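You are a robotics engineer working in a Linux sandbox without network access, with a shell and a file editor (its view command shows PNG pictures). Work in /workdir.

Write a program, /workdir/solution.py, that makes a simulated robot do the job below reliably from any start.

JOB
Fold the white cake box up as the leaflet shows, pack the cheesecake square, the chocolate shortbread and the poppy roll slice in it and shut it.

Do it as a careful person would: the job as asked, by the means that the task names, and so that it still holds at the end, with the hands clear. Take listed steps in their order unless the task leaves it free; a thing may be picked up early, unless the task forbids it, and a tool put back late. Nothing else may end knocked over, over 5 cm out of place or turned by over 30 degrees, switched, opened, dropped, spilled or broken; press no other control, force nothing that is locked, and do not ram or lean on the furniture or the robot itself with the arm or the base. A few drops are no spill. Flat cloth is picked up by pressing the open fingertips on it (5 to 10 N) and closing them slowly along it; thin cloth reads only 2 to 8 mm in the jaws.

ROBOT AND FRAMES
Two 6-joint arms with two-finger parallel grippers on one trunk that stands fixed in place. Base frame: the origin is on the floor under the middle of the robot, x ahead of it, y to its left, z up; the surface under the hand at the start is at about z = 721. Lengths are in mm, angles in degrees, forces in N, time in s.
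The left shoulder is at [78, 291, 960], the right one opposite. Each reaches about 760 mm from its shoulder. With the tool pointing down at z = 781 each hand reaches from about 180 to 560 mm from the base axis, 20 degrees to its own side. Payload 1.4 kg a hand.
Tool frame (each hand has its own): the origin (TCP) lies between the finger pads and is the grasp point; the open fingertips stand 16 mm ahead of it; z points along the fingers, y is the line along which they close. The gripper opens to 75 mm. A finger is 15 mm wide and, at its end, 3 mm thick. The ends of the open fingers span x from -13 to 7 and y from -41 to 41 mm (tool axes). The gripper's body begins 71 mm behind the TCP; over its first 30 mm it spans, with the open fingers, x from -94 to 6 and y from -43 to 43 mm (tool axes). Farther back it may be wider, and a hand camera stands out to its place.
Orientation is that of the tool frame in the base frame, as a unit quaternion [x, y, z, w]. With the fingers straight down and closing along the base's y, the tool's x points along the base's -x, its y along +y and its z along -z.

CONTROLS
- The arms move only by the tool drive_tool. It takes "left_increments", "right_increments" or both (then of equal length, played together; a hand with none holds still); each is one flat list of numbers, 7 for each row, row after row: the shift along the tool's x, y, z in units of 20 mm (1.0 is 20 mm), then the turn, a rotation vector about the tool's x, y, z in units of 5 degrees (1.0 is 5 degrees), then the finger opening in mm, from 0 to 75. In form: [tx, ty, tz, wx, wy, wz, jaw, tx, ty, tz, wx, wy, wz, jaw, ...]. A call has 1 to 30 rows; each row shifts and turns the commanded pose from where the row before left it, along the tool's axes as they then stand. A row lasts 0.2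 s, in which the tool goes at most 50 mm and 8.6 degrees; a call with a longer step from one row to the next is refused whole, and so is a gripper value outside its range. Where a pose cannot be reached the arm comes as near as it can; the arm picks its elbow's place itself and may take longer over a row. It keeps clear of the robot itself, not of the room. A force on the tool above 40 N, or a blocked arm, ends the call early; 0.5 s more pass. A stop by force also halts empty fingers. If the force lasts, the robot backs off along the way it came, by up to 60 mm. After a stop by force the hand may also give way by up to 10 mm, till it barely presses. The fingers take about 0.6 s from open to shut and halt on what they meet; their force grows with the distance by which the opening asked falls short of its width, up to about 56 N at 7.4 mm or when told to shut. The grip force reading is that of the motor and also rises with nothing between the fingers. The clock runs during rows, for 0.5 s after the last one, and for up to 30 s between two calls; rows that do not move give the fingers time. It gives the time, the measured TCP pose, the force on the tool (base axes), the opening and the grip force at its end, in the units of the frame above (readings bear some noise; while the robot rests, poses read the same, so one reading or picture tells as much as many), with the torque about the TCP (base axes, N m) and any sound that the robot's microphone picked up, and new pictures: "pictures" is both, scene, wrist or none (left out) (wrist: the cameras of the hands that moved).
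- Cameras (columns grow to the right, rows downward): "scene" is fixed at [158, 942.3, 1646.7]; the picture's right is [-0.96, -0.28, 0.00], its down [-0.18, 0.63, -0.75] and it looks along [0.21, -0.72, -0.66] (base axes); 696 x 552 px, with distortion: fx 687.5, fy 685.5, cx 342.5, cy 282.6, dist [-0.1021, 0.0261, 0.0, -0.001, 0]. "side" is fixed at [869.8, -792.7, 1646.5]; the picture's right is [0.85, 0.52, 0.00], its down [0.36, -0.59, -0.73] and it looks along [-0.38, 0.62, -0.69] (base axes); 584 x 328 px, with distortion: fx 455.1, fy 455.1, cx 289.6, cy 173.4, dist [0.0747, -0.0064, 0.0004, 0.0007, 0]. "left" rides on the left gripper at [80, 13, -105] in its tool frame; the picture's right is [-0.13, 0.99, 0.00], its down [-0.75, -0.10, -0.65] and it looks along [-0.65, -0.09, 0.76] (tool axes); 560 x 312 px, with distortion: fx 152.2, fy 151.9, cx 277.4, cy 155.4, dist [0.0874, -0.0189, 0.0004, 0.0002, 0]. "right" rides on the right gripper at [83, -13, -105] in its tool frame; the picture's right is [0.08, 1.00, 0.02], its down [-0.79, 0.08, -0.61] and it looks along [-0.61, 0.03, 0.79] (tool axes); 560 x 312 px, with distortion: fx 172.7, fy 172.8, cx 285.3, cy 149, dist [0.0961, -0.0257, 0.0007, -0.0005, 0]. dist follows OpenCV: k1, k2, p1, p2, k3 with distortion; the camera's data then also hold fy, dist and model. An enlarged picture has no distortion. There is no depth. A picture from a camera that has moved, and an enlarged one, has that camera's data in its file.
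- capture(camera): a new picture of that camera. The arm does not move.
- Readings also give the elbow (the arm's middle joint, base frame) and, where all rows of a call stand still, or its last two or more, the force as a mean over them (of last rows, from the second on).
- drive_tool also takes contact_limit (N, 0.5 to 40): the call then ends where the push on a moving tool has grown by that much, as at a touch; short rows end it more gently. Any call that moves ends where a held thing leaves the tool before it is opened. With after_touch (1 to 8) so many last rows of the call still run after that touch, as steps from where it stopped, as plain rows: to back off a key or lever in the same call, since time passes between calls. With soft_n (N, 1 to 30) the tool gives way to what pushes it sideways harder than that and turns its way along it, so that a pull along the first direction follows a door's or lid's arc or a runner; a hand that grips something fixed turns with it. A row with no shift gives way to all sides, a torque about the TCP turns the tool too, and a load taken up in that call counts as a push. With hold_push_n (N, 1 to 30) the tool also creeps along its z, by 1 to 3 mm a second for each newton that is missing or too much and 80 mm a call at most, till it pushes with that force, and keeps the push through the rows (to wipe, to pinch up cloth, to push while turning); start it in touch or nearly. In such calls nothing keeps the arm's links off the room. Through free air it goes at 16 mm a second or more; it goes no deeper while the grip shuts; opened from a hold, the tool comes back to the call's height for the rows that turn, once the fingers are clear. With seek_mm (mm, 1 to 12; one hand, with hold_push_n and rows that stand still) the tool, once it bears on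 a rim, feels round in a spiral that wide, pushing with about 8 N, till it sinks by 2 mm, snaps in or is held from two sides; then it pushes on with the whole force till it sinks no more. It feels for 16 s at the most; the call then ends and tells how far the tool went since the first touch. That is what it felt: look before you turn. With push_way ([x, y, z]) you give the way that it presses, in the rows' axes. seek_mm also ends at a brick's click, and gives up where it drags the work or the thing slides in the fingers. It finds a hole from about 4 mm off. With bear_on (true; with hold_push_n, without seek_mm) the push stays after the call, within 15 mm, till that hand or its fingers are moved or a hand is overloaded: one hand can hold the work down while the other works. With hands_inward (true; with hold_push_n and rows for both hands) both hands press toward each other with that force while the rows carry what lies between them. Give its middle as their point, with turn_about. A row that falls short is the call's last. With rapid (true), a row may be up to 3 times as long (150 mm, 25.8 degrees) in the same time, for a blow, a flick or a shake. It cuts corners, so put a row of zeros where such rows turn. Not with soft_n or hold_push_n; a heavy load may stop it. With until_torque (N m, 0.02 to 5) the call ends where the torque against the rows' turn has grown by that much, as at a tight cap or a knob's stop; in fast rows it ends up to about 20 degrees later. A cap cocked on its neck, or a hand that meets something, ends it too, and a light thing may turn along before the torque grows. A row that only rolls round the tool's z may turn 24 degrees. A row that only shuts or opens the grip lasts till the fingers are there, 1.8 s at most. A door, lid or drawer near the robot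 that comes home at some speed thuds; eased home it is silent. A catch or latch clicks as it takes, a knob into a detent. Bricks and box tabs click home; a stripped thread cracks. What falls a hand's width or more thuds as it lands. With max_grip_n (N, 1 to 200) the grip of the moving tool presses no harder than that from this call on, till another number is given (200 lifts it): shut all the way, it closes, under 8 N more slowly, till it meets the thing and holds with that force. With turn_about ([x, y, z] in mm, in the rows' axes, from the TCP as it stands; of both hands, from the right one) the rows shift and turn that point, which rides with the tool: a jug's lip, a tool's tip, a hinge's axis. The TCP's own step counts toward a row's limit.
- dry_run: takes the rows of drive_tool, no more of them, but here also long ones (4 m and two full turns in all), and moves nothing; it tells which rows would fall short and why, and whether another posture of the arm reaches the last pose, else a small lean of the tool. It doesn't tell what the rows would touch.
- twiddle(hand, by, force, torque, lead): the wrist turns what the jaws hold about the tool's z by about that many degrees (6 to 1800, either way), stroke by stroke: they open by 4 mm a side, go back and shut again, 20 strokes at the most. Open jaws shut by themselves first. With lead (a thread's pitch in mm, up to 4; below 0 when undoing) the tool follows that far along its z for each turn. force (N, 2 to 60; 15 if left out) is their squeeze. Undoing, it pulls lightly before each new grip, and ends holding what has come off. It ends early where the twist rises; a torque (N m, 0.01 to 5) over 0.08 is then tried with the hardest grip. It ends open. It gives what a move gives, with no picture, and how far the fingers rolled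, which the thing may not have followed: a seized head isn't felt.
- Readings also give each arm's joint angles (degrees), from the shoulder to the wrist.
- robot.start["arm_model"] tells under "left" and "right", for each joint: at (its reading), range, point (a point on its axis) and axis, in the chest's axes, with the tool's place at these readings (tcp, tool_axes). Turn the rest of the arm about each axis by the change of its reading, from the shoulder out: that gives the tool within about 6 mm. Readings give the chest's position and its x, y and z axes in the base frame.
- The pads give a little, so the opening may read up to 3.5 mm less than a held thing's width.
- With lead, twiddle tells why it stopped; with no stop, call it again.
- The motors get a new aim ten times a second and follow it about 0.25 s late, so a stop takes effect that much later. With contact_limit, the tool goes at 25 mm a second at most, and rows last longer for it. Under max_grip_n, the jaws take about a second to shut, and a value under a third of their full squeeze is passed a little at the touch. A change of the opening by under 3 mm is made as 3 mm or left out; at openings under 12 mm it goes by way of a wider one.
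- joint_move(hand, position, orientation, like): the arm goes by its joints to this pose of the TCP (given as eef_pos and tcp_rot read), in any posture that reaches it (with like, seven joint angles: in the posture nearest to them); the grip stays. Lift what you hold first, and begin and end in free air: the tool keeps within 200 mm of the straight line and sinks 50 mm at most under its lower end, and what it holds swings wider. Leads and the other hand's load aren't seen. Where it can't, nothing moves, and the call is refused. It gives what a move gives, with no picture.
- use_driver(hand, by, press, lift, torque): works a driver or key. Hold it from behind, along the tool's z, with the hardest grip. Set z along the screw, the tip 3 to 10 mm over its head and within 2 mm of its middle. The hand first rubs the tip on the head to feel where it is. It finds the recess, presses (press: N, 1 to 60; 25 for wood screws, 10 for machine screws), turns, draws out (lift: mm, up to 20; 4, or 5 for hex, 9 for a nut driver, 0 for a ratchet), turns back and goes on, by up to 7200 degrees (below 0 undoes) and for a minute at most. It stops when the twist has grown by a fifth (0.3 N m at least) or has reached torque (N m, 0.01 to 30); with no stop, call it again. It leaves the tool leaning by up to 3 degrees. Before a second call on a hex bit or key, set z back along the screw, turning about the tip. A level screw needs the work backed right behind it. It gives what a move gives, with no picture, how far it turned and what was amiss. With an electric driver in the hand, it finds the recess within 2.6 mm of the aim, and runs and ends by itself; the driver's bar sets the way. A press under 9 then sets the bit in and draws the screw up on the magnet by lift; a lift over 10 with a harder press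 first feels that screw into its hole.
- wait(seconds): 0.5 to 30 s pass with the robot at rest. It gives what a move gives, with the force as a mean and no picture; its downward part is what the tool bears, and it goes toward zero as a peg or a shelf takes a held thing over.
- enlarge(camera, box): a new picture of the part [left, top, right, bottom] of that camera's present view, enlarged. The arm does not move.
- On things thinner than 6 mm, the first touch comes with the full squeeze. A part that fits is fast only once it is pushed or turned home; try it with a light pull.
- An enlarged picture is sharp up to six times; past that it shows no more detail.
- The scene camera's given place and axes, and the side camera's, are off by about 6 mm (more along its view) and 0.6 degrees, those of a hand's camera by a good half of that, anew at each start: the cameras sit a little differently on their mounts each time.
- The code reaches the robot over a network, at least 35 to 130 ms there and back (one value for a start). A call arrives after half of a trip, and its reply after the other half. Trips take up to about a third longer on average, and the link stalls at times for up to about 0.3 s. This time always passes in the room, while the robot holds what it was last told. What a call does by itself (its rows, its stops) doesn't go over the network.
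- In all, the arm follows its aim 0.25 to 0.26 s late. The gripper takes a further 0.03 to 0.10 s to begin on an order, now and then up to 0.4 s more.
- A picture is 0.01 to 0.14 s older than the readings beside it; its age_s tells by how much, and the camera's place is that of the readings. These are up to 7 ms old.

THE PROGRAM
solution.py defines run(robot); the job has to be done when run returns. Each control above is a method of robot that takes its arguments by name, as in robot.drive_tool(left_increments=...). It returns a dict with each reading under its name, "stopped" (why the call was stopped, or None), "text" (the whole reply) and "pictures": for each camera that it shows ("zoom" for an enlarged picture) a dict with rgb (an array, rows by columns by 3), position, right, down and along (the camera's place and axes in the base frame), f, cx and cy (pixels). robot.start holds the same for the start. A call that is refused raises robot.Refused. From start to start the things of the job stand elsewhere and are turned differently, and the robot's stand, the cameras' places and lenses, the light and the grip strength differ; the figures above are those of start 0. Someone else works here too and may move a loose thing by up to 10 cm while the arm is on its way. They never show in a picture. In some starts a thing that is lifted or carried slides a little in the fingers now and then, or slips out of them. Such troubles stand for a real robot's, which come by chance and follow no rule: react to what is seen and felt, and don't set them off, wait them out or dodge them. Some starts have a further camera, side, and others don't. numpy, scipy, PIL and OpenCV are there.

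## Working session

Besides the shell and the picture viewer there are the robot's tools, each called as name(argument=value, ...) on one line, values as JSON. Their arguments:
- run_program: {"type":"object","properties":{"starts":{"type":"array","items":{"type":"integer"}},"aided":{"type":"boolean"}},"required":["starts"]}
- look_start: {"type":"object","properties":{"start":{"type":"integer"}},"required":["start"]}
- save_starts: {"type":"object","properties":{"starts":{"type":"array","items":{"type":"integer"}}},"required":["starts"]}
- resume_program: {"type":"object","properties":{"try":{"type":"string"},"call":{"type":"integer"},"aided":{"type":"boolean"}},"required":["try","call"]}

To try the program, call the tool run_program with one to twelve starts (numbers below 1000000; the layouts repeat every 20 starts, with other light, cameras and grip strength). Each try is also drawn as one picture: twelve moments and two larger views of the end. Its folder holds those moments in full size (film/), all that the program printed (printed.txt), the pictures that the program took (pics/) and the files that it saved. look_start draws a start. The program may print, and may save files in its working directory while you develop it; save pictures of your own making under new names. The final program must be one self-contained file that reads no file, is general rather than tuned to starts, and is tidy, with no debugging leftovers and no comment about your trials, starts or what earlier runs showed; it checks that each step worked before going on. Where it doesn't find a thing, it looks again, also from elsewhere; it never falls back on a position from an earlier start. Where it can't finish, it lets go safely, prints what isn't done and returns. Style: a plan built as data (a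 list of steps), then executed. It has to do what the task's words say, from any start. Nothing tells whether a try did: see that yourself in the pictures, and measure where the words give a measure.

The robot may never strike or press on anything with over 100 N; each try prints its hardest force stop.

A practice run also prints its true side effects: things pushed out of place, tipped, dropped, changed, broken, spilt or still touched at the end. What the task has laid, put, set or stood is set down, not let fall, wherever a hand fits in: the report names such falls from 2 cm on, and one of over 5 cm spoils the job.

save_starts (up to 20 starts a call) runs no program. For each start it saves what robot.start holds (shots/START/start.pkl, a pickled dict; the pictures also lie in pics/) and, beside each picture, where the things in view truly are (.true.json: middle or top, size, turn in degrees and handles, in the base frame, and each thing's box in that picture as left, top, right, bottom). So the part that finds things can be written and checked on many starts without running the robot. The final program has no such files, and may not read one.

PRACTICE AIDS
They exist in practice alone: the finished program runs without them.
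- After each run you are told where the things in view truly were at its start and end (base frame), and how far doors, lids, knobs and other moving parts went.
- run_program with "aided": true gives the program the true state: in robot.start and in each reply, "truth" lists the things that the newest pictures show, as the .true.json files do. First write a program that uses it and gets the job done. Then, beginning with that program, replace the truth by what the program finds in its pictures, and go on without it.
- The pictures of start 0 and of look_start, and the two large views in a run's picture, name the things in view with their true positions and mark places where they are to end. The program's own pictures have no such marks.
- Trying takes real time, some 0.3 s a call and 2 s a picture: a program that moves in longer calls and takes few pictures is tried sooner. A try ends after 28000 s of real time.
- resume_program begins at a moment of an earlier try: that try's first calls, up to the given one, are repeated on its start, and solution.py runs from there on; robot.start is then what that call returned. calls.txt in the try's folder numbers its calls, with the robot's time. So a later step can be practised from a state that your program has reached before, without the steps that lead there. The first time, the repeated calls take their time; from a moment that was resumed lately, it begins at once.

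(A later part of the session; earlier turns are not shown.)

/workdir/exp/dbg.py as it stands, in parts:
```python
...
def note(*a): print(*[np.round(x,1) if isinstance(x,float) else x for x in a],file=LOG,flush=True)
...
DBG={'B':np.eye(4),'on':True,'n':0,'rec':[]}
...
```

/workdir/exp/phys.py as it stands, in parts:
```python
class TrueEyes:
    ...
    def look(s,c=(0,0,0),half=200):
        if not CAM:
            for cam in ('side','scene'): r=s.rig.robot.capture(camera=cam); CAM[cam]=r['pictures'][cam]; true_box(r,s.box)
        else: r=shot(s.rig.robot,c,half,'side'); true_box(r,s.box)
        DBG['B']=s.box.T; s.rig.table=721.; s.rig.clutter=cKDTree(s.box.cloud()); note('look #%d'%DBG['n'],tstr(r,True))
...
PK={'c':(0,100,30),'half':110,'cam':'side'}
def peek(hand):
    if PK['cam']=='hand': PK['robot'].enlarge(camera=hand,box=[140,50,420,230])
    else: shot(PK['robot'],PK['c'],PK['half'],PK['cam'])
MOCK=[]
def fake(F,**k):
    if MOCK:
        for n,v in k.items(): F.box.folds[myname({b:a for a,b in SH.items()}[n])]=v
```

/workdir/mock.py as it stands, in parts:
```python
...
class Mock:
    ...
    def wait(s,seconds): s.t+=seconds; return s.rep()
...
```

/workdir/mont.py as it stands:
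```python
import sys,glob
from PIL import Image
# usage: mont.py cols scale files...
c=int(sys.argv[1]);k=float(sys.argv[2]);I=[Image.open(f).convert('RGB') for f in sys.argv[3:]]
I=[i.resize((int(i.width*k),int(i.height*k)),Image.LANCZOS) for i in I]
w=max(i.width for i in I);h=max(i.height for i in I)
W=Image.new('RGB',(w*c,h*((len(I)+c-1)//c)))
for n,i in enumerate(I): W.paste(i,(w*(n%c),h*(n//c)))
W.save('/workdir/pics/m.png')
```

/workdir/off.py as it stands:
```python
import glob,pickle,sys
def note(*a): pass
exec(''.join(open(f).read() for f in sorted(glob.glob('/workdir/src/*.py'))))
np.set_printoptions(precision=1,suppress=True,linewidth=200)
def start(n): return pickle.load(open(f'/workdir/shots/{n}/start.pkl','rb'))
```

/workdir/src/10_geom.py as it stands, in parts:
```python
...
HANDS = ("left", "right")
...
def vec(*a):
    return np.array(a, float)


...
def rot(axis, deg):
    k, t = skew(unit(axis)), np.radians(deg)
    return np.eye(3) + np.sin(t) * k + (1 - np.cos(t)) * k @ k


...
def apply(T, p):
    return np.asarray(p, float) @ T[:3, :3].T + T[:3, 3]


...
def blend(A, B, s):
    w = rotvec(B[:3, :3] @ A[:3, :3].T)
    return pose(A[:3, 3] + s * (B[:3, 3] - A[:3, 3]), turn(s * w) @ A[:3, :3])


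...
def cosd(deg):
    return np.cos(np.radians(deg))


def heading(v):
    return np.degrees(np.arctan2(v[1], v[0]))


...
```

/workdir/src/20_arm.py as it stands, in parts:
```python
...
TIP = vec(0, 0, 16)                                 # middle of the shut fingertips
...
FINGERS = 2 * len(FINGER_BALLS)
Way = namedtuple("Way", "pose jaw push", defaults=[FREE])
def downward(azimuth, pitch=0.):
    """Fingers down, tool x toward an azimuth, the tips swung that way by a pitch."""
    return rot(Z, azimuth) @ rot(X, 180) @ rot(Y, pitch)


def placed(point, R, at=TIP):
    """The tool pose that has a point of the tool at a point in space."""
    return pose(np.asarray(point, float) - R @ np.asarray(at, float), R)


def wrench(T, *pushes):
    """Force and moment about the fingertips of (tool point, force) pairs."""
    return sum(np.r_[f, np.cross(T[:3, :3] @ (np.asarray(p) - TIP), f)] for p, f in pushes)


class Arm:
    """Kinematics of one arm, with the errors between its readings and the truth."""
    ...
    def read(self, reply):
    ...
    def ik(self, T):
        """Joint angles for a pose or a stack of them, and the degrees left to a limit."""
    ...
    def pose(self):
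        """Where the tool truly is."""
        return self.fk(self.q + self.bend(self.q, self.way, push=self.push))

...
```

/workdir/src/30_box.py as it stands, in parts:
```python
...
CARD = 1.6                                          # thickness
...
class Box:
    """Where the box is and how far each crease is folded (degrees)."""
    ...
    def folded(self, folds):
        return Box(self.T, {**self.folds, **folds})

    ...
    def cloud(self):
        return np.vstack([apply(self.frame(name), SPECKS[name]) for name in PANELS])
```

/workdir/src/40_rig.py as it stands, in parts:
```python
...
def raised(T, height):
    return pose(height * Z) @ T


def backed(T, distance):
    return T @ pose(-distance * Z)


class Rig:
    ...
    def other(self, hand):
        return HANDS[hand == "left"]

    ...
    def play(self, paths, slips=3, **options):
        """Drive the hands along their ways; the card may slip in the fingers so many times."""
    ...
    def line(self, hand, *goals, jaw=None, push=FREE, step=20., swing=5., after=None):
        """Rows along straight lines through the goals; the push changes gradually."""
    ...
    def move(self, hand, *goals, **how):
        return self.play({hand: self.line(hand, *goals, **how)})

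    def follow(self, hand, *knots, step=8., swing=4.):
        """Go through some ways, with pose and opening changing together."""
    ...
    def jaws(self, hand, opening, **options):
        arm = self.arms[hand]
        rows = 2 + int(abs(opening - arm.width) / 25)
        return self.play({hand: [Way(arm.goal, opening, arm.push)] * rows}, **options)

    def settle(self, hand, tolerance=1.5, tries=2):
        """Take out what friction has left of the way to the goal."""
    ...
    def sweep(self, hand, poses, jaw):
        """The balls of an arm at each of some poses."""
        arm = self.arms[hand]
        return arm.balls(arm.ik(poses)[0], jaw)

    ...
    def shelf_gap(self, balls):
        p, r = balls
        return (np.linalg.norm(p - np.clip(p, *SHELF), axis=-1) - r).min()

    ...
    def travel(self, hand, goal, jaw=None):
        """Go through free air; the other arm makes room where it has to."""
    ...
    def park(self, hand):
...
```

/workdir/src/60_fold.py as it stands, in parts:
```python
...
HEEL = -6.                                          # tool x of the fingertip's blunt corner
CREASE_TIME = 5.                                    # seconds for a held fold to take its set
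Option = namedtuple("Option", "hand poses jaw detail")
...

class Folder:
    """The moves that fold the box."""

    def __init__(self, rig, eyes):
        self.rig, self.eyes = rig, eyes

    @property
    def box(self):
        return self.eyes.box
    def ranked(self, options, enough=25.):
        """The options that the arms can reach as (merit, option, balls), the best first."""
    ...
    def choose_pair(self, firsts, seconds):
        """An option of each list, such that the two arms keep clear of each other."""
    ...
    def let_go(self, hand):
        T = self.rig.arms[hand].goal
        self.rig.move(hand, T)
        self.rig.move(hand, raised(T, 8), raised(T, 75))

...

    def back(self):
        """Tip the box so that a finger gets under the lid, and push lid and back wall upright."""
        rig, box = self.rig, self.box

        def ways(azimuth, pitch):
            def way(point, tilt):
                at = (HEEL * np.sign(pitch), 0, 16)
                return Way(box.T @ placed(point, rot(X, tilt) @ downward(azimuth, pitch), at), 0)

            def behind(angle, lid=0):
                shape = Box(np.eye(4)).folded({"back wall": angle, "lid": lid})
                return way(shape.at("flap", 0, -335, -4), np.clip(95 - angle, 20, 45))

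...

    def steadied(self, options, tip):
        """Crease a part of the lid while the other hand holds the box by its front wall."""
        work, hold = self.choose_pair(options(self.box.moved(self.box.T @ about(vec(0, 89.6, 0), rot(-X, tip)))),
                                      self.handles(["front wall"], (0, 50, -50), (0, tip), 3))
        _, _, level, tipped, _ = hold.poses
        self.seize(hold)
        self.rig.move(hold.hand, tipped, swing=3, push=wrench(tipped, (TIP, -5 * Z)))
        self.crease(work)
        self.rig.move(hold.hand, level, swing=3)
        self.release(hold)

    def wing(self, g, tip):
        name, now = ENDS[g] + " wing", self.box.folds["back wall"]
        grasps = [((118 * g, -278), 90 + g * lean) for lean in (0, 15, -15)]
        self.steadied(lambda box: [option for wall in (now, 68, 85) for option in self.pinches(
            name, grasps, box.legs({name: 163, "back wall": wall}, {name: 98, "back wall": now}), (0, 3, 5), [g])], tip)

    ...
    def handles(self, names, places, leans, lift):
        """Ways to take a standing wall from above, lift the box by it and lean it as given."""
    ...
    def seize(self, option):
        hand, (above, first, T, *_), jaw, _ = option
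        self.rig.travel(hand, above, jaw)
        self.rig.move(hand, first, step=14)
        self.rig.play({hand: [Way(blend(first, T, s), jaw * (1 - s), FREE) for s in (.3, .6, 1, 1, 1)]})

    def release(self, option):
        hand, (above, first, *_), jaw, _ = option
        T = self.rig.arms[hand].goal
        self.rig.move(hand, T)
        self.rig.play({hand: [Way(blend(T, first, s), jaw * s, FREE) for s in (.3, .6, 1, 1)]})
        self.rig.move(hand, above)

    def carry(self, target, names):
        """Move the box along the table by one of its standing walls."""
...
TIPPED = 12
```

```bash
cd /workdir && ./lg 60 150 | grep -v "#[4-6][0-9] l"
```

```text
look #4 box[376,132,722]y-2t0 wt=88 iw=91 fw=90 beN=-5 feN=90 feF=90 sN=92 sF=90 beF=-9 
look #5 box[376,132,722]y-2t0 wt=88 iw=91 fw=90 beN=-5 feN=90 feF=90 sN=92 sF=90 beF=-9 
pair 9.1 [('left', (array([14, 22]), 174, 1, 4)), ('right', ((0, -290), 240, -45))]
look #19 box[387,132,722]y-4t0 beF=92 bw=-1 lid=1 sF=92 beN=-5 sN=92 wt=88 iw=91 
pair 13.7 [('left', (array([18, 26]), -12, 1, 0)), ('right', ((0, -290), 180, -15))]
look #34 box[388,131,722]y-4t0 beN=94 lid=1 sN=92 bw=-1 beF=92 sF=92 feN=90 wt=88 
pair 22.7 [('right', (180, -30)), ('left', ('front wall', 0, 0, 1))]
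  #35 l[0 90 73] e[0 -0 0] w44.0  
  #36 l[1 90 18] e[1 -0 -0] w44.0  
  #37 l[-1 90 17] e[-1 -0 -1] w5.5 g53 box[388,133,722]y-4t0 iw=92 wt=89 lid=0  
  #38 r[3 -386 72] e[-2 1 0] w0.0 g41 beN=93 bw=0  
  #39 r[6 -378 18] e[1 -1 1] w0.0 g40  
  #41 r[4 -329 66] e[-2 -1 -1] w0.0 g41 lid=3 BW=20 
  #43 r[4 -315 105] e[-1 -2 -2] w0.0 g40 box[390,135,723]y-4t1 lid=14 BW=16 
  #44 r[5 -295 141] e[-0 -3 -3] w0.0 g40 fl=3 lid=15 BW=24 
  #45 r[4 -267 174] e[-1 -3 -2] w0.0 g40 box[390,135,722]y-4t1 BW=33 
  #46 r[3 -235 201] e[-2 -4 -3] w0.0 g41 box[390,135,722]y-4t0 lid=16 BW=42 
  #47 r[4 -197 222] e[-1 -3 -3] w0.0 g41 lid=15 BW=52 
  #48 r[5 -156 237] e[-0 -3 -3] w0.0 g41 BW=62 
  #49 r[5 -115 244] e[0 -5 -3] w0.0 g40 BW=72 
  #50 r[6 -72 245] e[1 -4 -2] w0.0 g41 fl=2 lid=14 bw=82 BW=83 
  #52 r[2 -286 150] e[-3 2 -0] w0.0 g41 lid=3 BW=36 
  #53 r[-22 -319 180] e[-3 -0 -1] w0.0 g41 fl=1 lid=2 BW=28 
look #57 box[390,135,722]y-4t0 wt=88 iw=91 fw=90 fl=1 feN=90 sN=92 sF=92 lid=2 beN=93 beF=92 BW=28
choose 15.0 left ('front wall', 0, 0, 1)
look #65 box[381,133,722]y-11t0 wt=89 iw=91 fw=90 fl=1 feF=90 feN=90 sF=91 sN=91 lid=2 beF=92 BW=28
pair 16.6 [('right', (array([15, 23]), 105, 1, 3)), ('left', ('front wall', 0, 0, 1))]
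look #82 box[382,133,722]y-10t0 wt=89 iw=91 fw=90 feN=90 fl=-1 wF=93 sF=91 sN=91 lid=1 beN=93 beF=92 BW=27
pair 18.5 [('right', (array([13, 21]), 105, -1, 5)), ('left', ('front wall', 0, 0, 1))]
look #99 box[382,136,722]y-10t0 wt=89 iw=91 fw=90 feN=90 sN=91 sF=91 fl=-1 beN=93 beF=92 lid=0 BW=15
pair 19.4 [('right', (array([10, 16]), 90, 1, 3)), ('left', ('front wall', 0, 0, 1))]
look #116 box[381,137,722]y-11t0 wt=89 iw=90 fw=90 feN=90 sF=91 sN=91 fl=66 beF=92 beN=93 wF=93 lid=1 
```

View /workdir/runs/039_start12/film.png

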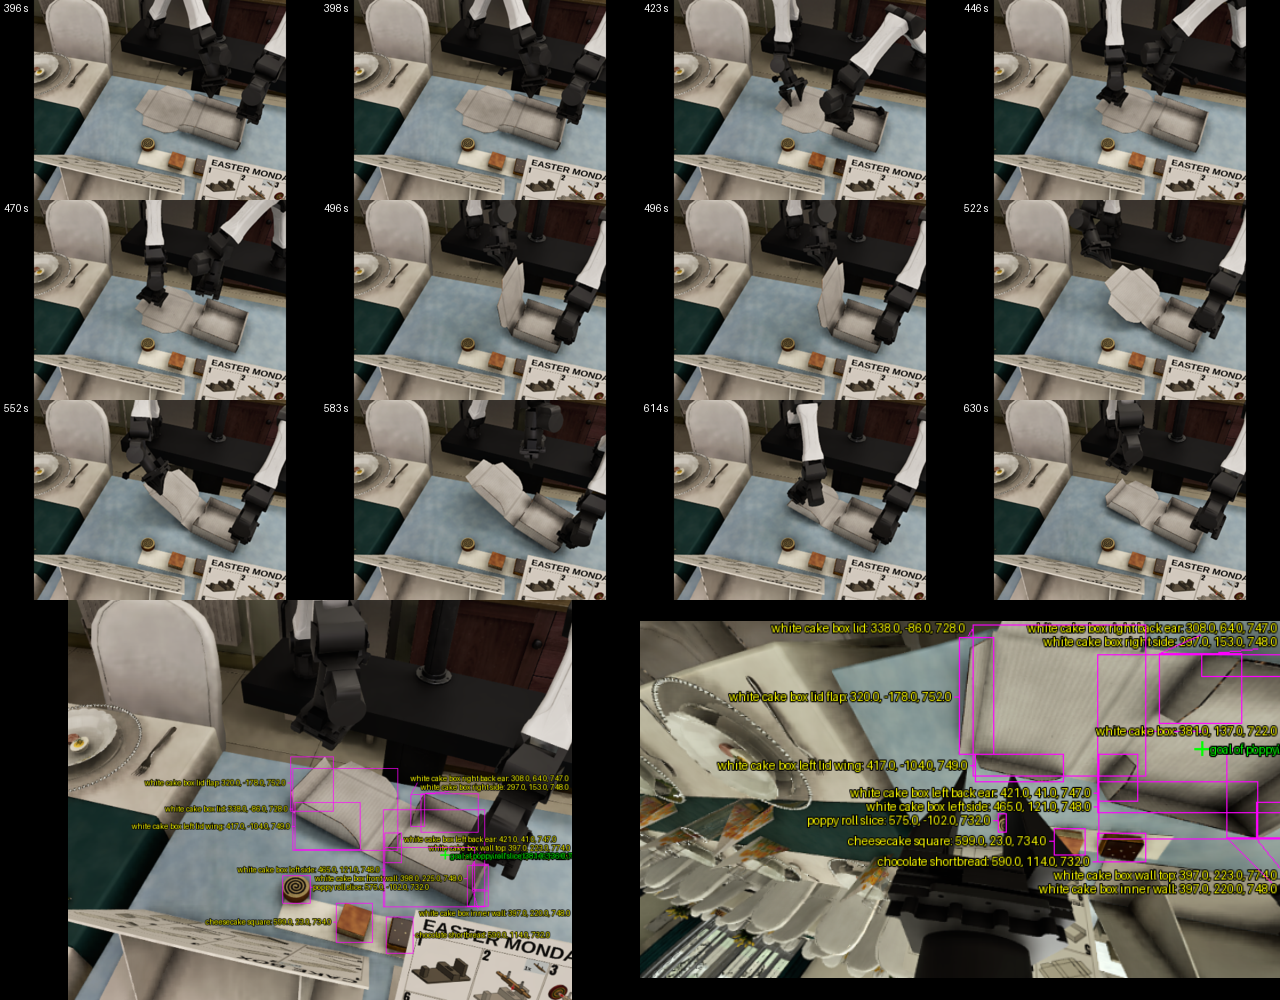

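```bash
cd /workdir
cat > t.py <<'EOF'
exec(open('off.py').read())
import json
for n in range(20):
    S=start(n); A={h:Arm(S,h) for h in HANDS}; P={}
    for f in glob.glob(f'shots/{n}/pics/*true.json'):
        for t in json.load(open(f))['things']:
            if t['name'] in('cheesecake square','chocolate shortbread','poppy roll slice'): P[t['name']]=t
    s=f'{n:2d}'
    for k,t in sorted(P.items()):
        c=vec(*t['centre']); res=[]
        for yaw in range(0,90,15):
            best=99
            for p in range(0,70,5):
                if max(A[h].ik(np.array([placed(c-8*Z,downward(yaw+a,-p)) for a in (0,90,180,270)]))[1].max() for h in HANDS)>5: best=p; break
            res.append(best)
        s+=f" | {k[:4]} {c[0]:.0f},{c[1]:4.0f} {[round(x) for x in t['size']]} p{min(res)}-{max(res)}"
    print(s)
print({k:v for k,v in t.items()})
EOF
python3 t.py | cut -c1-230
```

```text
 0 | chee 565, 123 [51, 51, 22] p0-15 | choc 541, -19 [54, 54, 22] p20-25 | popp 508,-118 [53, 53, 20] p0-0
 1 | chee 559,  89 [55, 55, 24] p15-15 | choc 583, -20 [56, 56, 20] p30-35 | popp 581,-111 [57, 57, 21] p20-20
 2 | chee 480, 250 [55, 55, 25] p0-0 | choc 465, 411 [56, 56, 19] p0-0 | popp 507,  70 [52, 52, 20] p0-5
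 3 | chee 568,  65 [52, 52, 22] p20-25 | choc 495,-126 [55, 55, 21] p0-0 | popp 546, -44 [58, 58, 21] p20-20
 4 | chee 650,  23 [53, 53, 22] p40-50 | choc 607,-240 [50, 50, 19] p20-20 | popp 529,-297 [56, 56, 22] p0-0
 5 | chee 598,  92 [56, 56, 24] p25-30 | choc 497, 199 [50, 50, 21] p0-0 | popp 683,  -8 [59, 59, 22] p50-55
 6 | chee 522, -16 [48, 48, 22] p15-20 | choc 519, 185 [52, 52, 21] p0-0 | popp 567,-105 [51, 51, 21] p15-20
 7 | chee 510, -99 [53, 53, 24] p0-0 | choc 543, 101 [51, 51, 21] p0-10 | popp 534, 275 [54, 54, 23] p0-0
 8 | chee 642, 137 [49, 49, 23] p30-40 | choc 577,-158 [52, 52, 21] p15-15 | popp 635, -17 [55, 55, 20] p40-45
 9 | chee 511, -46 [50, 50, 22] p0-10 | choc 483,  66 [54, 54, 21] p0-0 | popp 454, 216 [55, 55, 22] p0-0
10 | chee 557, 148 [53, 53, 22] p0-10 | choc 514, -57 [50, 50, 21] p0-10 | popp 434,-184 [52, 52, 21] p0-0
11 | chee 519,  40 [56, 56, 24] p0-15 | choc 495, 227 [49, 49, 21] p0-0 | popp 523,-107 [51, 51, 22] p0-5
12 | chee 599,  23 [51, 51, 23] p30-35 | choc 590, 114 [56, 56, 19] p20-25 | popp 575,-102 [52, 52, 19] p20-20
13 | chee 375,-227 [49, 49, 25] p0-0 | choc 541, -11 [49, 49, 21] p20-25 | popp 590, 154 [56, 56, 22] p20-20
14 | chee 354,-326 [51, 51, 22] p0-0 | choc 449,-127 [54, 54, 20] p0-0 | popp 483,  89 [57, 57, 20] p0-0
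15 | chee 538, -24 [52, 52, 23] p20-20 | choc 562, 144 [49, 49, 19] p0-15 | popp 539, 266 [53, 53, 20] p0-0
16 | chee 494, 203 [52, 52, 22] p0-0 | choc 518, 101 [55, 55, 19] p0-5 | popp 534, -28 [56, 56, 20] p15-20
17 | chee 617, 191 [50, 50, 23] p20-25 | choc 591, 285 [54, 54, 20] p0-15 | popp 621, -96 [54, 54, 22] p30-35
18 | chee 507, 130 [53, 53, 24] p0-0 | choc 518,  38 [50, 50, 19] p0-15 | popp 504,-137 [58, 58, 22] p0-0
19 | chee 595, 160 [56, 56, 22] p20-20 | choc 609, -47 [49, 49, 20] p30-35 | popp 599,-126 [56, 56, 21] p20-25
{'name': 'poppy roll slice', 'centre': [599.0, -126.0, 740.0], 'size': [56.0, 56.0, 21.0], 'yaw': -172.0, 'tilt': 0, 'foot_top_z': [729.0, 750.0], 'box': [195, 170, 209, 184]}
```

```bash
cd /workdir && python3 - <<'EOF'
s=open('/workdir/src/60_fold.py').read()
a=s.index('    def back(self)'); b=s.index('    def steadied(')
new='''    def behind(self, detail, point, tilt, width=0.):
        """The tool leaning back over the lid, with its upper fingertip at a point of the box."""
        azimuth, pitch = detail
        at = (HEEL * np.sign(pitch), -cosd(azimuth) * width / 2, 16)
        return Way(self.box.T @ placed(point, rot(X, tilt) @ downward(azimuth, pitch), at), width)

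    def back(self, reach, onward):
        """Tip the box so that a finger gets under the lid, and push lid and back wall upright."""
        rig = self.rig

        def ways(detail):
            under = [self.behind(detail, [0, -reach - y, z], 45) for y, z in ((62, 85), (42, 14), (0, 10))]
            up = [self.behind(detail, FLAT.folded({"back wall": a, "lid": 12}).at("lid", 0, -reach, -4), np.clip(95 - a, 20, 45))
                  for a in range(10, 91, 10)]
            return under, up, [self.behind(detail, *knot) for knot in onward]

        options = [Option(hand, [w.pose for part in ways(detail) for w in part], 0, detail)
                   for hand in HANDS for detail in product((180, 0), (0, -15, 15, -30, 30))]
        work, hold = self.choose_pair(options, self.handles(["front wall"], (0, 50, -50), (0, TIPPED), 3))
        hand, (under, up, rest) = work.hand, ways(work.detail)
        _, _, level, tipped, _ = hold.poses
        self.seize(hold)
        rig.travel(hand, under[0].pose, 0)
        rig.follow(hand, under[1], step=20)
        rig.move(hold.hand, tipped, swing=3)
        rig.follow(hand, under[2], up[0], step=15)
        rig.move(hold.hand, level, swing=3, push=wrench(level, (TIP, -6 * Z)))
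        rig.follow(hand, *up[1:], step=20)
        rig.wait(CREASE_TIME)
        self.release(hold)
        return hand, rest

    def raise_back(self):
        hand, down = self.back(333, [(FLAT.folded({"back wall": a}).at("lid", 0, -333, -4), np.clip(95 - a, 20, 45))
                                     for a in (85, 70, 55, 40, 28)])
        self.rig.follow(hand, *down, step=20)
        self.rig.move(hand, backed(down[-1].pose, 50))

    def lower_lid(self):
        hand, over = self.back(293, [(shut_to(lid).at("lid", 0, -141.6 - s, -3), tilt, width) for lid, s, tilt, width in (
            (22, 130, 22, 0), (34, 108, 27, 20), (46, 86, 33, 45), (55, 70, 39, 65), (61, 58, 44, 75))])
        self.rig.park(self.rig.other(hand))
        for w in over: self.rig.follow(hand, w, step=10); peek(hand)
        return hand

    def tuck(self, hand):
        """One fingertip leads the lid down while the other bends the flap in behind the front wall."""
        rig = self.rig

        def ways(azimuth, pitch):
            def way(back, front):
                span = front - back
                width = np.linalg.norm(span)
                at = (HEEL * np.sign(pitch), cosd(azimuth) * width / 2, 16)
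                return Way(self.box.T @ placed(back, rot(X, heading(span[1:])) @ downward(azimuth, pitch), at), width)

            def across(lid, ahead, below, lift=0):
                shape = shut_to(lid)
                return way(shape.at("lid", 0, -282, -1) + lift * Z, shape.at("lid", 0, -313.6) + [0, ahead, lift - below])

            return [across(*knot) for knot in ((66, 42, 22, 50), (66, 42, 22), (66, 20, 22), (66, 0, 22), (73, -4, 22),
                                               (80, -6, 21), (82, 0, 3), (84, -12, 0), (90, -12, 0))]

        option = self.ranked([Option(hand, [w.pose for w in ways(*detail)], 60, detail)
                              for detail in product((180, 0), (0, -15, 15, -30, 30))])[0][1]
        path = ways(*option.detail)
        rig.travel(hand, path[0].pose, path[0].jaw)
        for w in path[1:]: rig.follow(hand, w, step=5); peek(hand)
        T = path[-1].pose
        rig.move(hand, T, push=wrench(T, (TIP, -2 * Z)))
        rig.wait(2 * CREASE_TIME)
        self.let_go(hand)

'''
s=s[:a]+new+s[b:]
s=s.replace('''class Folder:''','''def shut_to(angle):
    """The box in its own frame, with the back wall upright and the lid at an angle."""
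    return FLAT.folded({"back wall": 90, "lid": angle})


class Folder:''')
open('/workdir/src/60_fold.py','w').write(s)
open('/workdir/src/30_box.py','a').write('\nFLAT = Box(np.eye(4))\n\n\n')
open('/workdir/src/65_pack.py','w').write('''

# ---------------------------------------------------------------- packing

Pastry = namedtuple("Pastry", "name foot yaw width height")
SOFT_GRIP = 3.5
CELLS = (((35, -35), 90), ((-35, -35), 90), ((0, 35), 0))     # place in the box, way the jaws close


class Packer:
    def __init__(self, folder):
        self.folder, self.rig = folder, folder.rig

    def pack(self, pastry, cell):
        rig, box = self.rig, self.folder.box
        walls = cKDTree(box.cloud()[box.cloud()[:, 2] > rig.table + 6])

        def grip(foot, azimuth, pitch):
            R = downward(azimuth, -pitch)
            T = placed(foot, R, (-2, 0, 8))
            return raised(T, foot[2] + 4 - apply(T, [[6, 0, 16], [-6, 0, 16]])[:, 2].min())

        def merit(hand, poses, jaw):
            spare = rig.arms[hand].spare(poses)
            if spare < 2:
                return -99
            p, r = rig.sweep(hand, poses, jaw)
            return min(2 * spare, rig.shelf_gap((p, r)), 12, 12 + (walls.query(p)[0] - r).min(),
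                       15 + (p[:, FINGERS:, 2] - r[FINGERS:]).min() - rig.table)

        yaws = pastry.yaw + np.arange(0, 360, 90) if pastry.yaw is not None else np.arange(0, 360, 15)
        (spot, closing), plans = cell, []
        for hand in HANDS:
            picks = [(merit(hand, [T, raised(T, 40)], 75), pitch, T) for yaw in yaws for pitch in range(0, 56, 5)
                     for T in [grip(pastry.foot, yaw, pitch)]]
            puts = [(merit(hand, [T, raised(T, 30), raised(T, 65)], pastry.width + 6), pitch, T)
                    for turned in (90, -90) for pitch in range(0, 41, 5)
                    for T in [grip(box.at("base", *spot, CARD / 2), heading(box.T[:3, 0]) + closing + turned, pitch)]]
            plans += [(min(a[0], b[0]) - abs(a[1] - b[1]) / 3 - a[1] / 20, hand, a, b) for a in picks for b in puts]
        score, hand, (m1, p1, pick), (m2, p2, put) = max(plans, key=lambda plan: plan[0])
        note("pack", pastry.name, hand, float(m1), p1, float(m2), p2)
        arm = rig.arms[hand]
        rig.park(rig.other(hand))
        rig.travel(hand, raised(pick, 40), 75)
        rig.settle(hand)
        rig.move(hand, pick, step=10)
        rig.settle(hand)
        rig.play({hand: [Way(arm.goal, 0)] * 8}, slips=0, max_grip_n=SOFT_GRIP)
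        over = raised(put, 68)
        lifted = raised(blend(pick, put, .08), over[2, 3] - pick[2, 3])
        rig.play({hand: rig.line(hand, raised(pick, 15), lifted, over, step=14, swing=4)}, slips=0)
        rig.settle(hand)
        rig.play({hand: rig.line(hand, raised(put, 12), put, step=8)}, slips=0)
        rig.jaws(hand, arm.width + 10, max_grip_n=200)
        rig.move(hand, raised(put, 25), over)
''')
EOF
cat > exp/f6.py <<'EOF'
def body(robot,rig,eyes,F):
    fake(F,sF=89,sN=89,feF=89,feN=89,fw=90,wt=90,iw=90,beF=90,beN=90,wF=93,fl=66)
    F.box.folds['near wing']=93
    if MOCK: F.box.T=pose([381,137,722],rot(Z,-11))
    DBG['on']=False
    T=pose([335,140,722],rot(Z,-3)); F.carry(T,['front wall']); eyes.look((0,-150,100),200)
    if MOCK: F.box.T=T; eyes.look()
    P=Packer(F); DBG['on']=True
    for p,c in zip((Pastry('choc',vec(590,114,723),-84,56,19),Pastry('chee',vec(599,23,723),-178,51,23),Pastry('popp',vec(575,-102,722),None,52,19)),CELLS):
        P.pack(p,c); eyes.look()
    DBG['on']=False
    h=F.lower_lid(); eyes.look(); DBG['on']=True; PK['c']=(0,30,60); PK['half']=130
    F.tuck(rig.other(h)); eyes.look()
    rig.move(h,backed(rig.arms[h].goal,60)); eyes.look(); rig.wait(10); eyes.look((0,0,40),120)
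EOF
./mk f6 && python3 mock.py 2>&1 | tail -3; grep -v '  #\|look' log.txt | cut -c1-150
```

```text
calls 109 sim 164 cpu 1
choose 15.0 left ('front wall', 0, 0, 1)
pack choc left 12.0 25 12.0 25
pack chee left 12.0 35 12.0 0
pack popp right 12.0 20 12.0 20
pair 25.0 [('right', (180, 0)), ('left', ('front wall', 0, 0, 1))]
```

resume_program(try="runs/039_start12", call=319, aided=true)

```text
start 12: the program ran to its end; ended at 809 s after 109 calls; force stops 0; side effects: cake box lid is still touched; picture: runs/040_start12/film.png
truly, at the start (base frame, mm): white cake box middle [369.0, 17.0, 722.0], turned 175.0 degrees; cheesecake square middle [599.0, 23.0, 734.0], turned -178.0 degrees; white cake box inside top [369.0, 16.0, 723.0], turned 175.0 degrees; chocolate shortbread middle [590.0, 114.0, 732.0], turned -84.0 degrees; poppy roll slice middle [575.0, -102.0, 732.0], turned -52.0 degrees; white cake box front wall middle [379.0, 132.0, 722.0], turned to -0.0 degrees (shut 90.0, open 0.0); white cake box wall top middle [381.0, 161.0, 722.0], turned to -0.0 degrees (shut 90.0, open 0.0); white cake box lid middle [350.0, -210.0, 722.0], turned to 0.0 degrees (shut 90.0, open 0.0); white cake box inner wall middle [384.0, 188.0, 722.0], turned to -0.0 degrees (shut 90.0, open 0.0); white cake box back wall middle [359.0, -98.0, 722.0], turned to -0.0 degrees (shut 90.0, open 0.0); white cake box right front ear middle [268.0, 142.0, 722.0], turned to -0.0 degrees (shut 90.0, open 0.0); white cake box left lid wing middle [452.0, -222.0, 722.0], turned to 0.0 degrees (shut 90.0, open 0.0); white cake box right lid wing middle [247.0, -205.0, 722.0], turned to 0.0 degrees (shut 90.0, open 0.0); white cake box left front ear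 middle [490.0, 124.0, 722.0], turned to -0.0 degrees (shut 90.0, open 0.0); white cake box left back ear middle [471.0, -107.0, 722.0], turned to 0.0 degrees (shut 90.0, open 0.0); white cake box right back ear middle [248.0, -88.0, 722.0], turned to 0.0 degrees (shut 90.0, open 0.0)
truly, at the end (base frame, mm): white cake box middle [339.0, 182.0, 722.0], turned 178.0 degrees; cheesecake square middle [297.0, 139.0, 734.0], turned 177.0 degrees; white cake box inside top [339.0, 180.0, 723.0], turned 178.0 degrees; chocolate shortbread middle [368.0, 138.0, 732.0], turned -94.0 degrees; poppy roll slice middle [342.0, 200.0, 732.0], turned 53.0 degrees; white cake box lid middle [334.0, 61.0, 855.0], turned to 14.4 degrees (shut 90.0, open 0.0); white cake box wall top middle [342.0, 269.0, 774.0], turned to 88.6 degrees (shut 90.0, open 0.0); white cake box back wall middle [335.0, 82.0, 746.0], turned to 68.0 degrees (shut 90.0, open 0.0); white cake box left lid wing middle [416.0, 78.0, 862.0], turned to 92.7 degrees (shut 90.0, open 0.0); white cake box right lid wing middle [231.0, 65.0, 859.0], turned to 0.3 degrees (shut 90.0, open 0.0); white cake box inner wall middle [342.0, 266.0, 748.0], turned to 90.6 degrees (shut 90.0, open 0.0); white cake box front wall middle [342.0, 271.0, 748.0], turned to 89.5 degrees (shut 90.0, open 0.0); white cake box right back ear middle [278.0, 98.0, 747.0], turned to 92.6 degrees (shut 90.0, open 0.0); white cake box left back ear middle [393.0, 93.0, 747.0], turned to 91.7 degrees (shut 90.0, open 0.0); white cake box right front ear middle [286.0, 271.0, 747.0], turned to 89.6 degrees (shut 90.0, open 0.0); white cake box lid flap middle [334.0, 69.0, 952.0], turned to 66.0 degrees (shut 90.0, open 0.0)
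truly, parts that move: white cake box front wall turns from 90 (shut) to 0 (open) degrees: -0 at the start, -0 to 90.3 on the way, 89.5 at the end; white cake box wall top turns from 90 (shut) to 0 (open) degrees: -0 at the start, -0 to 89.4 on the way, 88.6 at the end; white cake box lid turns from 90 (shut) to 0 (open) degrees: 0 at the start, -1.8 to 30.4 on the way, 14.4 at the end; white cake box inner wall turns from 90 (shut) to 0 (open) degrees: -0 at the start, -0 to 91.7 on the way, 90.6 at the end; white cake box back wall turns from 90 (shut) to 0 (open) degrees: -0 at the start, -1.9 to 90.5 on the way, 68 at the end; white cake box right front ear turns from 90 (shut) to 0 (open) degrees: -0 at the start, -0 to 89.8 on the way, 89.6 at the end; white cake box left lid wing turns from 90 (shut) to 0 (open) degrees: 0 at the start, 0 to 158.3 on the way, 92.7 at the end; white cake box right lid wing turns from 90 (shut) to 0 (open) degrees: 0 at the start, 0 to 0.4 on the way, 0.3 at the end
```

```bash
cd /workdir && ./lg 80 150
```

```text
look #4 box[381,137,722]y-11t0 wt=89 iw=90 fw=90 feN=90 sF=91 sN=91 fl=66 beF=92 beN=93 wF=93 lid=1 
choose 15.0 left ('front wall', 0, 0, 1)
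look #12 box[336,142,722]y-3t0 wt=89 iw=91 fw=90 feN=90 feF=90 sN=91 sF=91 fl=66 wF=93 beN=93 beF=92 
pack choc left 12.0 25 12.0 25
  #13 r[-51 -484 189] e[-1 1 -0] w36.1 bw=2  
  #14 l[259 -15 51] e[2 -0 4] w74.8  
  #15 l[254 -13 42] e[-2 1 -5] w74.8  
  #16 l[254 -13 43] e[-3 1 -5] w74.8  
  #17 l[258 -14 12] e[1 -0 4] w74.8  
  #18 l[256 -14 4] e[-1 0 -3] w74.8  
  #19 l[257 -14 6] e[1 0 -2] w74.8  
  #20 l[257 -14 6] e[1 0 -2] w50.6 g2  
  #21 l[34 -32 72] e[-3 3 -3] w47.3 g4  
  #22 l[35 -34 74] e[-2 1 -1] w47.3 g4  
  #23 l[37 -35 76] e[0 0 0] w47.3 g4  
  #24 l[35 -34 9] e[-1 1 2] w47.3 g4  
  #25 l[36 -35 9] e[-0 -0 2] w57.2  
  #26 l[34 -34 72] e[-2 1 -3] w57.2  
look #27 box[336,142,722]y-3t0 beF=92 sF=91 beN=93 bw=2 wt=89 sN=91 iw=91 fw=90 feN=90 lid=1 wF=93 
pack chee left 12.0 35 12.0 0
  #28 r[-51 -484 189] e[-1 1 -0] w36.1  
  #29 l[269 -107 51] e[-3 -2 3] w75.0  
  #30 l[272 -105 49] e[0 -0 1] w75.0  
  #31 l[272 -105 13] e[0 -0 4] w75.0  
  #32 l[271 -104 4] e[-1 0 -5] w75.0  
  #33 l[271 -104 3] e[-1 1 -5] w75.0  
  #34 l[270 -103 2] e[-2 2 -6] w46.4 g4  
  #35 l[-37 -32 72] e[-0 3 -0] w42.9 g4  
  #36 l[-38 -34 73] e[-1 1 -0] w42.9 g4  
  #37 l[-37 -36 74] e[0 -1 1] w42.9 g4  
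  #38 l[-40 -36 13] e[-3 -1 8] w42.9 g5  
  #39 l[-39 -36 5] e[-2 -1 0] w52.8  
  #40 l[-40 -35 70] e[-3 -0 -2] w52.8  
look #41 box[336,142,722]y-3t0 beN=93 sN=91 bw=2 beF=92 wt=89 feN=90 iw=91 sF=91 fw=90 lid=1 
pack popp right 12.0 20 12.0 20
  #42 l[-85 194 190] e[1 1 1] w52.8  
  #43 r[256 -232 49] e[4 -1 3] w75.0  
  #44 r[247 -233 38] e[-5 -2 -8] w75.0  
  #45 r[251 -230 44] e[-2 1 -2] w75.0  
  #46 r[252 -230 7] e[-0 2 1] w75.0  
  #47 r[251 -230 5] e[-1 1 -1] w75.0  
  #48 r[252 -231 7] e[0 0 1] w75.0  
  #49 r[252 -231 4] e[-0 -0 -2] w48.6 g2  
  #50 r[12 24 76] e[12 -12 2] w44.9 g3  
  #51 r[2 35 77] e[2 -1 2] w44.9 g2  
  #52 r[1 37 76] e[1 1 2] w44.9 g3  
  #53 r[-0 34 70] e[-0 -2 -5] w44.9 g2  
  #54 r[-1 36 11] e[-1 -0 4] w44.9 g3  
  #55 r[-1 36 11] e[-1 -0 4] w55.0  
  #56 r[-2 34 67] e[-2 -2 -8] w55.0  
look #57 box[336,142,722]y-3t0 wt=89 iw=91 fw=90 feN=90 sF=91 sN=91 beF=92 beN=93 bw=2 lid=1 wF=93 
pair 24.8 [('right', (180, 0)), ('left', ('front wall', 0, 0, 1))]
look #83 box[339,181,722]y-2t0 bw=90 beF=92 beN=93 lid=18 wF=93 sF=91 sN=91 fl=66 wt=89 feN=90 BW=90
  #84 l[-2 78 155] e[-2 4 -0] w71.5  
  #85 l[-2 75 106] e[-2 1 1] w71.5  
  #87 l[-2 65 104] e[-2 2 -1] w50.8  
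  #89 l[-2 54 105] e[-2 1 -0] w31.0  
  #91 l[-1 57 86] e[-1 -1 -1] w31.0  
  #93 l[-1 62 70] e[-1 1 1] w31.0  
  #95 l[-2 68 71] e[-2 3 -2] w31.0  
  #97 l[1 63 70] e[1 3 1] w20.0  
  #99 l[-1 61 54] e[-1 1 2] w20.0  
  #101 l[-0 64 50] e[-0 3 -2] w20.0  
  #103 l[-2 64 50] e[-2 3 -2] w20.0  
  #104 l[1 63 124] e[1 3 -4] w20.0  
look #105 box[339,181,722]y-2t0 bw=90 beF=92 beN=93 lid=18 wt=89 fl=66 iw=91 fw=90 wF=93 feN=90 BW=90
  #106 r[-5 -149 98] e[-2 -1 -2] w75.0 box[339,182,722]y-2t0 lid=14 bw=68 BW=68 
look #107 box[339,182,722]y-2t0 lid=14 wt=89 bw=68 wF=93 iw=91 fw=90 beN=93 beF=92 feN=90 fl=66 BW=68
look #109 box[339,182,722]y-2t0 lid=14 wt=89 bw=68 wF=93 iw=91 fw=90 beN=93 beF=92 feN=90 fl=66 BW=68
```

```bash
cd /workdir && cat > exp/f7.py <<'EOF'
def body(robot,rig,eyes,F):
    fake(F,sF=89,sN=89,feF=89,feN=89,fw=90,wt=90,iw=90,beF=90,beN=90,wF=93,bw=27)
    if MOCK: F.box.T=pose([381,137,722],rot(Z,-11))
    PK['c']=(-80,-200,180); PK['half']=110
    old=rig.play
    def play(paths,*a,**k):
        old(paths,*a,**k)
        if 'right' in paths: peek('right')
    rig.play=play
    F.wing(-1,14); eyes.look((-90,-200,100),60)
EOF
./mk f7 && python3 mock.py 2>&1 | tail -1
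```

```text
calls 26 sim 37 cpu 0
```

resume_program(try="runs/039_start12", call=285, aided=true)

```text
start 12: the program ran to its end; ended at 597 s after 28 calls; force stops 0; side effects: none; picture: runs/041_start12/film.png
truly, at the start (base frame, mm): white cake box middle [369.0, 17.0, 722.0], turned 175.0 degrees; cheesecake square middle [599.0, 23.0, 734.0], turned -178.0 degrees; white cake box inside top [369.0, 16.0, 723.0], turned 175.0 degrees; chocolate shortbread middle [590.0, 114.0, 732.0], turned -84.0 degrees; poppy roll slice middle [575.0, -102.0, 732.0], turned -52.0 degrees; white cake box front wall middle [379.0, 132.0, 722.0], turned to -0.0 degrees (shut 90.0, open 0.0); white cake box wall top middle [381.0, 161.0, 722.0], turned to -0.0 degrees (shut 90.0, open 0.0); white cake box lid middle [350.0, -210.0, 722.0], turned to 0.0 degrees (shut 90.0, open 0.0); white cake box inner wall middle [384.0, 188.0, 722.0], turned to -0.0 degrees (shut 90.0, open 0.0); white cake box back wall middle [359.0, -98.0, 722.0], turned to -0.0 degrees (shut 90.0, open 0.0); white cake box right front ear middle [268.0, 142.0, 722.0], turned to -0.0 degrees (shut 90.0, open 0.0); white cake box left lid wing middle [452.0, -222.0, 722.0], turned to 0.0 degrees (shut 90.0, open 0.0); white cake box right lid wing middle [247.0, -205.0, 722.0], turned to 0.0 degrees (shut 90.0, open 0.0); white cake box left front ear middle [490.0, 124.0, 722.0], turned to -0.0 degrees (shut 90.0, open 0.0); white cake box left back ear middle [471.0, -107.0, 722.0], turned to 0.0 degrees (shut 90.0, open 0.0); white cake box right back ear middle [248.0, -88.0, 722.0], turned to 0.0 degrees (shut 90.0, open 0.0)
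truly, at the end (base frame, mm): white cake box middle [382.0, 137.0, 722.0], turned 170.0 degrees; cheesecake square middle [599.0, 23.0, 734.0], turned -178.0 degrees; white cake box inside top [382.0, 136.0, 723.0], turned 170.0 degrees; chocolate shortbread middle [590.0, 114.0, 732.0], turned -84.0 degrees; poppy roll slice middle [575.0, -102.0, 732.0], turned -52.0 degrees; white cake box wall top middle [397.0, 223.0, 774.0], turned to 88.6 degrees (shut 90.0, open 0.0); white cake box inner wall middle [397.0, 221.0, 748.0], turned to 90.6 degrees (shut 90.0, open 0.0); white cake box front wall middle [398.0, 226.0, 748.0], turned to 89.5 degrees (shut 90.0, open 0.0); white cake box right front ear middle [342.0, 233.0, 747.0], turned to 89.6 degrees (shut 90.0, open 0.0); white cake box right side middle [298.0, 152.0, 748.0], turned to 90.9 degrees (shut 90.0, open 0.0); white cake box left side middle [466.0, 122.0, 748.0], turned to 90.9 degrees (shut 90.0, open 0.0); white cake box lid flap middle [325.0, -185.0, 786.0], turned to -1.3 degrees (shut 90.0, open 0.0); white cake box right lid wing middle [241.0, -68.0, 759.0], turned to 0.4 degrees (shut 90.0, open 0.0); white cake box right back ear middle [310.0, 63.0, 747.0], turned to 92.9 degrees (shut 90.0, open 0.0); white cake box left back ear middle [424.0, 42.0, 747.0], turned to 91.9 degrees (shut 90.0, open 0.0); white cake box lid middle [343.0, -82.0, 758.0], turned to -0.1 degrees (shut 90.0, open 0.0)
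truly, parts that move: white cake box front wall turns from 90 (shut) to 0 (open) degrees: -0 at the start, -0 to 90.3 on the way, 89.5 at the end; white cake box wall top turns from 90 (shut) to 0 (open) degrees: -0 at the start, -0 to 89.3 on the way, 88.6 at the end; white cake box lid turns from 90 (shut) to 0 (open) degrees: 0 at the start, -1.8 to 15.6 on the way, -0.1 at the end; white cake box inner wall turns from 90 (shut) to 0 (open) degrees: -0 at the start, -0 to 91.6 on the way, 90.6 at the end; white cake box back wall turns from 90 (shut) to 0 (open) degrees: -0 at the start, -1.9 to 83.6 on the way, 15.4 at the end; white cake box right front ear turns from 90 (shut) to 0 (open) degrees: -0 at the start, -0 to 89.8 on the way, 89.6 at the end; white cake box left lid wing turns from 90 (shut) to 0 (open) degrees: 0 at the start, 0 to 158.3 on the way, 92.8 at the end; white cake box right lid wing turns from 90 (shut) to 0 (open) degrees: 0 at the start, 0 to 0.4 on the way, 0.4 at the end
```

```bash
cd /workdir && ./lg 30 150; python3 mont.py 3 0.85 $(ls $(./last)/pics/*zoom.png | tail -8 | head -6)
```

```text
look #4 box[382,133,722]y-10t0 wt=89 iw=91 fw=90 feN=90 fl=-1 wF=93 sF=91 sN=91 lid=1 beN=93 beF=92 BW=27
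pair 18.3 [('right', (array([13, 21]), 105, -1, 5)), ('left', ('front wall', 0, 0, 1))]
  #5 l[-3 88 69] e[-3 -1 -4] w43.8  
  #6 l[1 89 20] e[1 -1 2] w43.8  
  #7 l[-0 89 18] e[-0 -0 0] w5.7 g53 box[382,134,722]y-10t0  
  #8 l[0 95 18] e[0 1 1] w5.7 g53 box[384,138,741]y-10t13 lid=0 BW=36 
  #9 r[-98 -258 212] e[2 1 2] w56.1 box[383,138,741]y-10t13  
  #11 r[-110 -219 172] e[-1 -0 -1] w56.1  
  #13 r[-106 -175 208] e[0 -1 -3] w0.0 g40 feF=90  
  #15 r[-49 -99 232] e[0 -1 0] w0.0 g40  
  #18 r[-78 -201 195] e[-1 1 1] w0.0 g40 box[383,139,741]y-10t13  
  #20 r[-79 -201 195] e[-1 1 0] w36.1  
  #22 r[-83 -250 217] e[-3 1 -2] w36.1  
  #24 l[-1 92 19] e[-1 2 1] w5.7 g53 box[382,137,722]y-10t0 bw=15 BW=15 
  #25 l[-1 92 19] e[-1 2 1] w5.7 g53  
  #26 l[-1 92 19] e[-1 2 1] w43.8  
  #27 l[-3 92 69] e[-2 2 -4] w43.8  
look #28 box[382,137,722]y-10t0 wt=89 iw=91 fw=90 feN=90 sN=91 sF=91 fl=-1 beN=93 beF=92 BW=15
```

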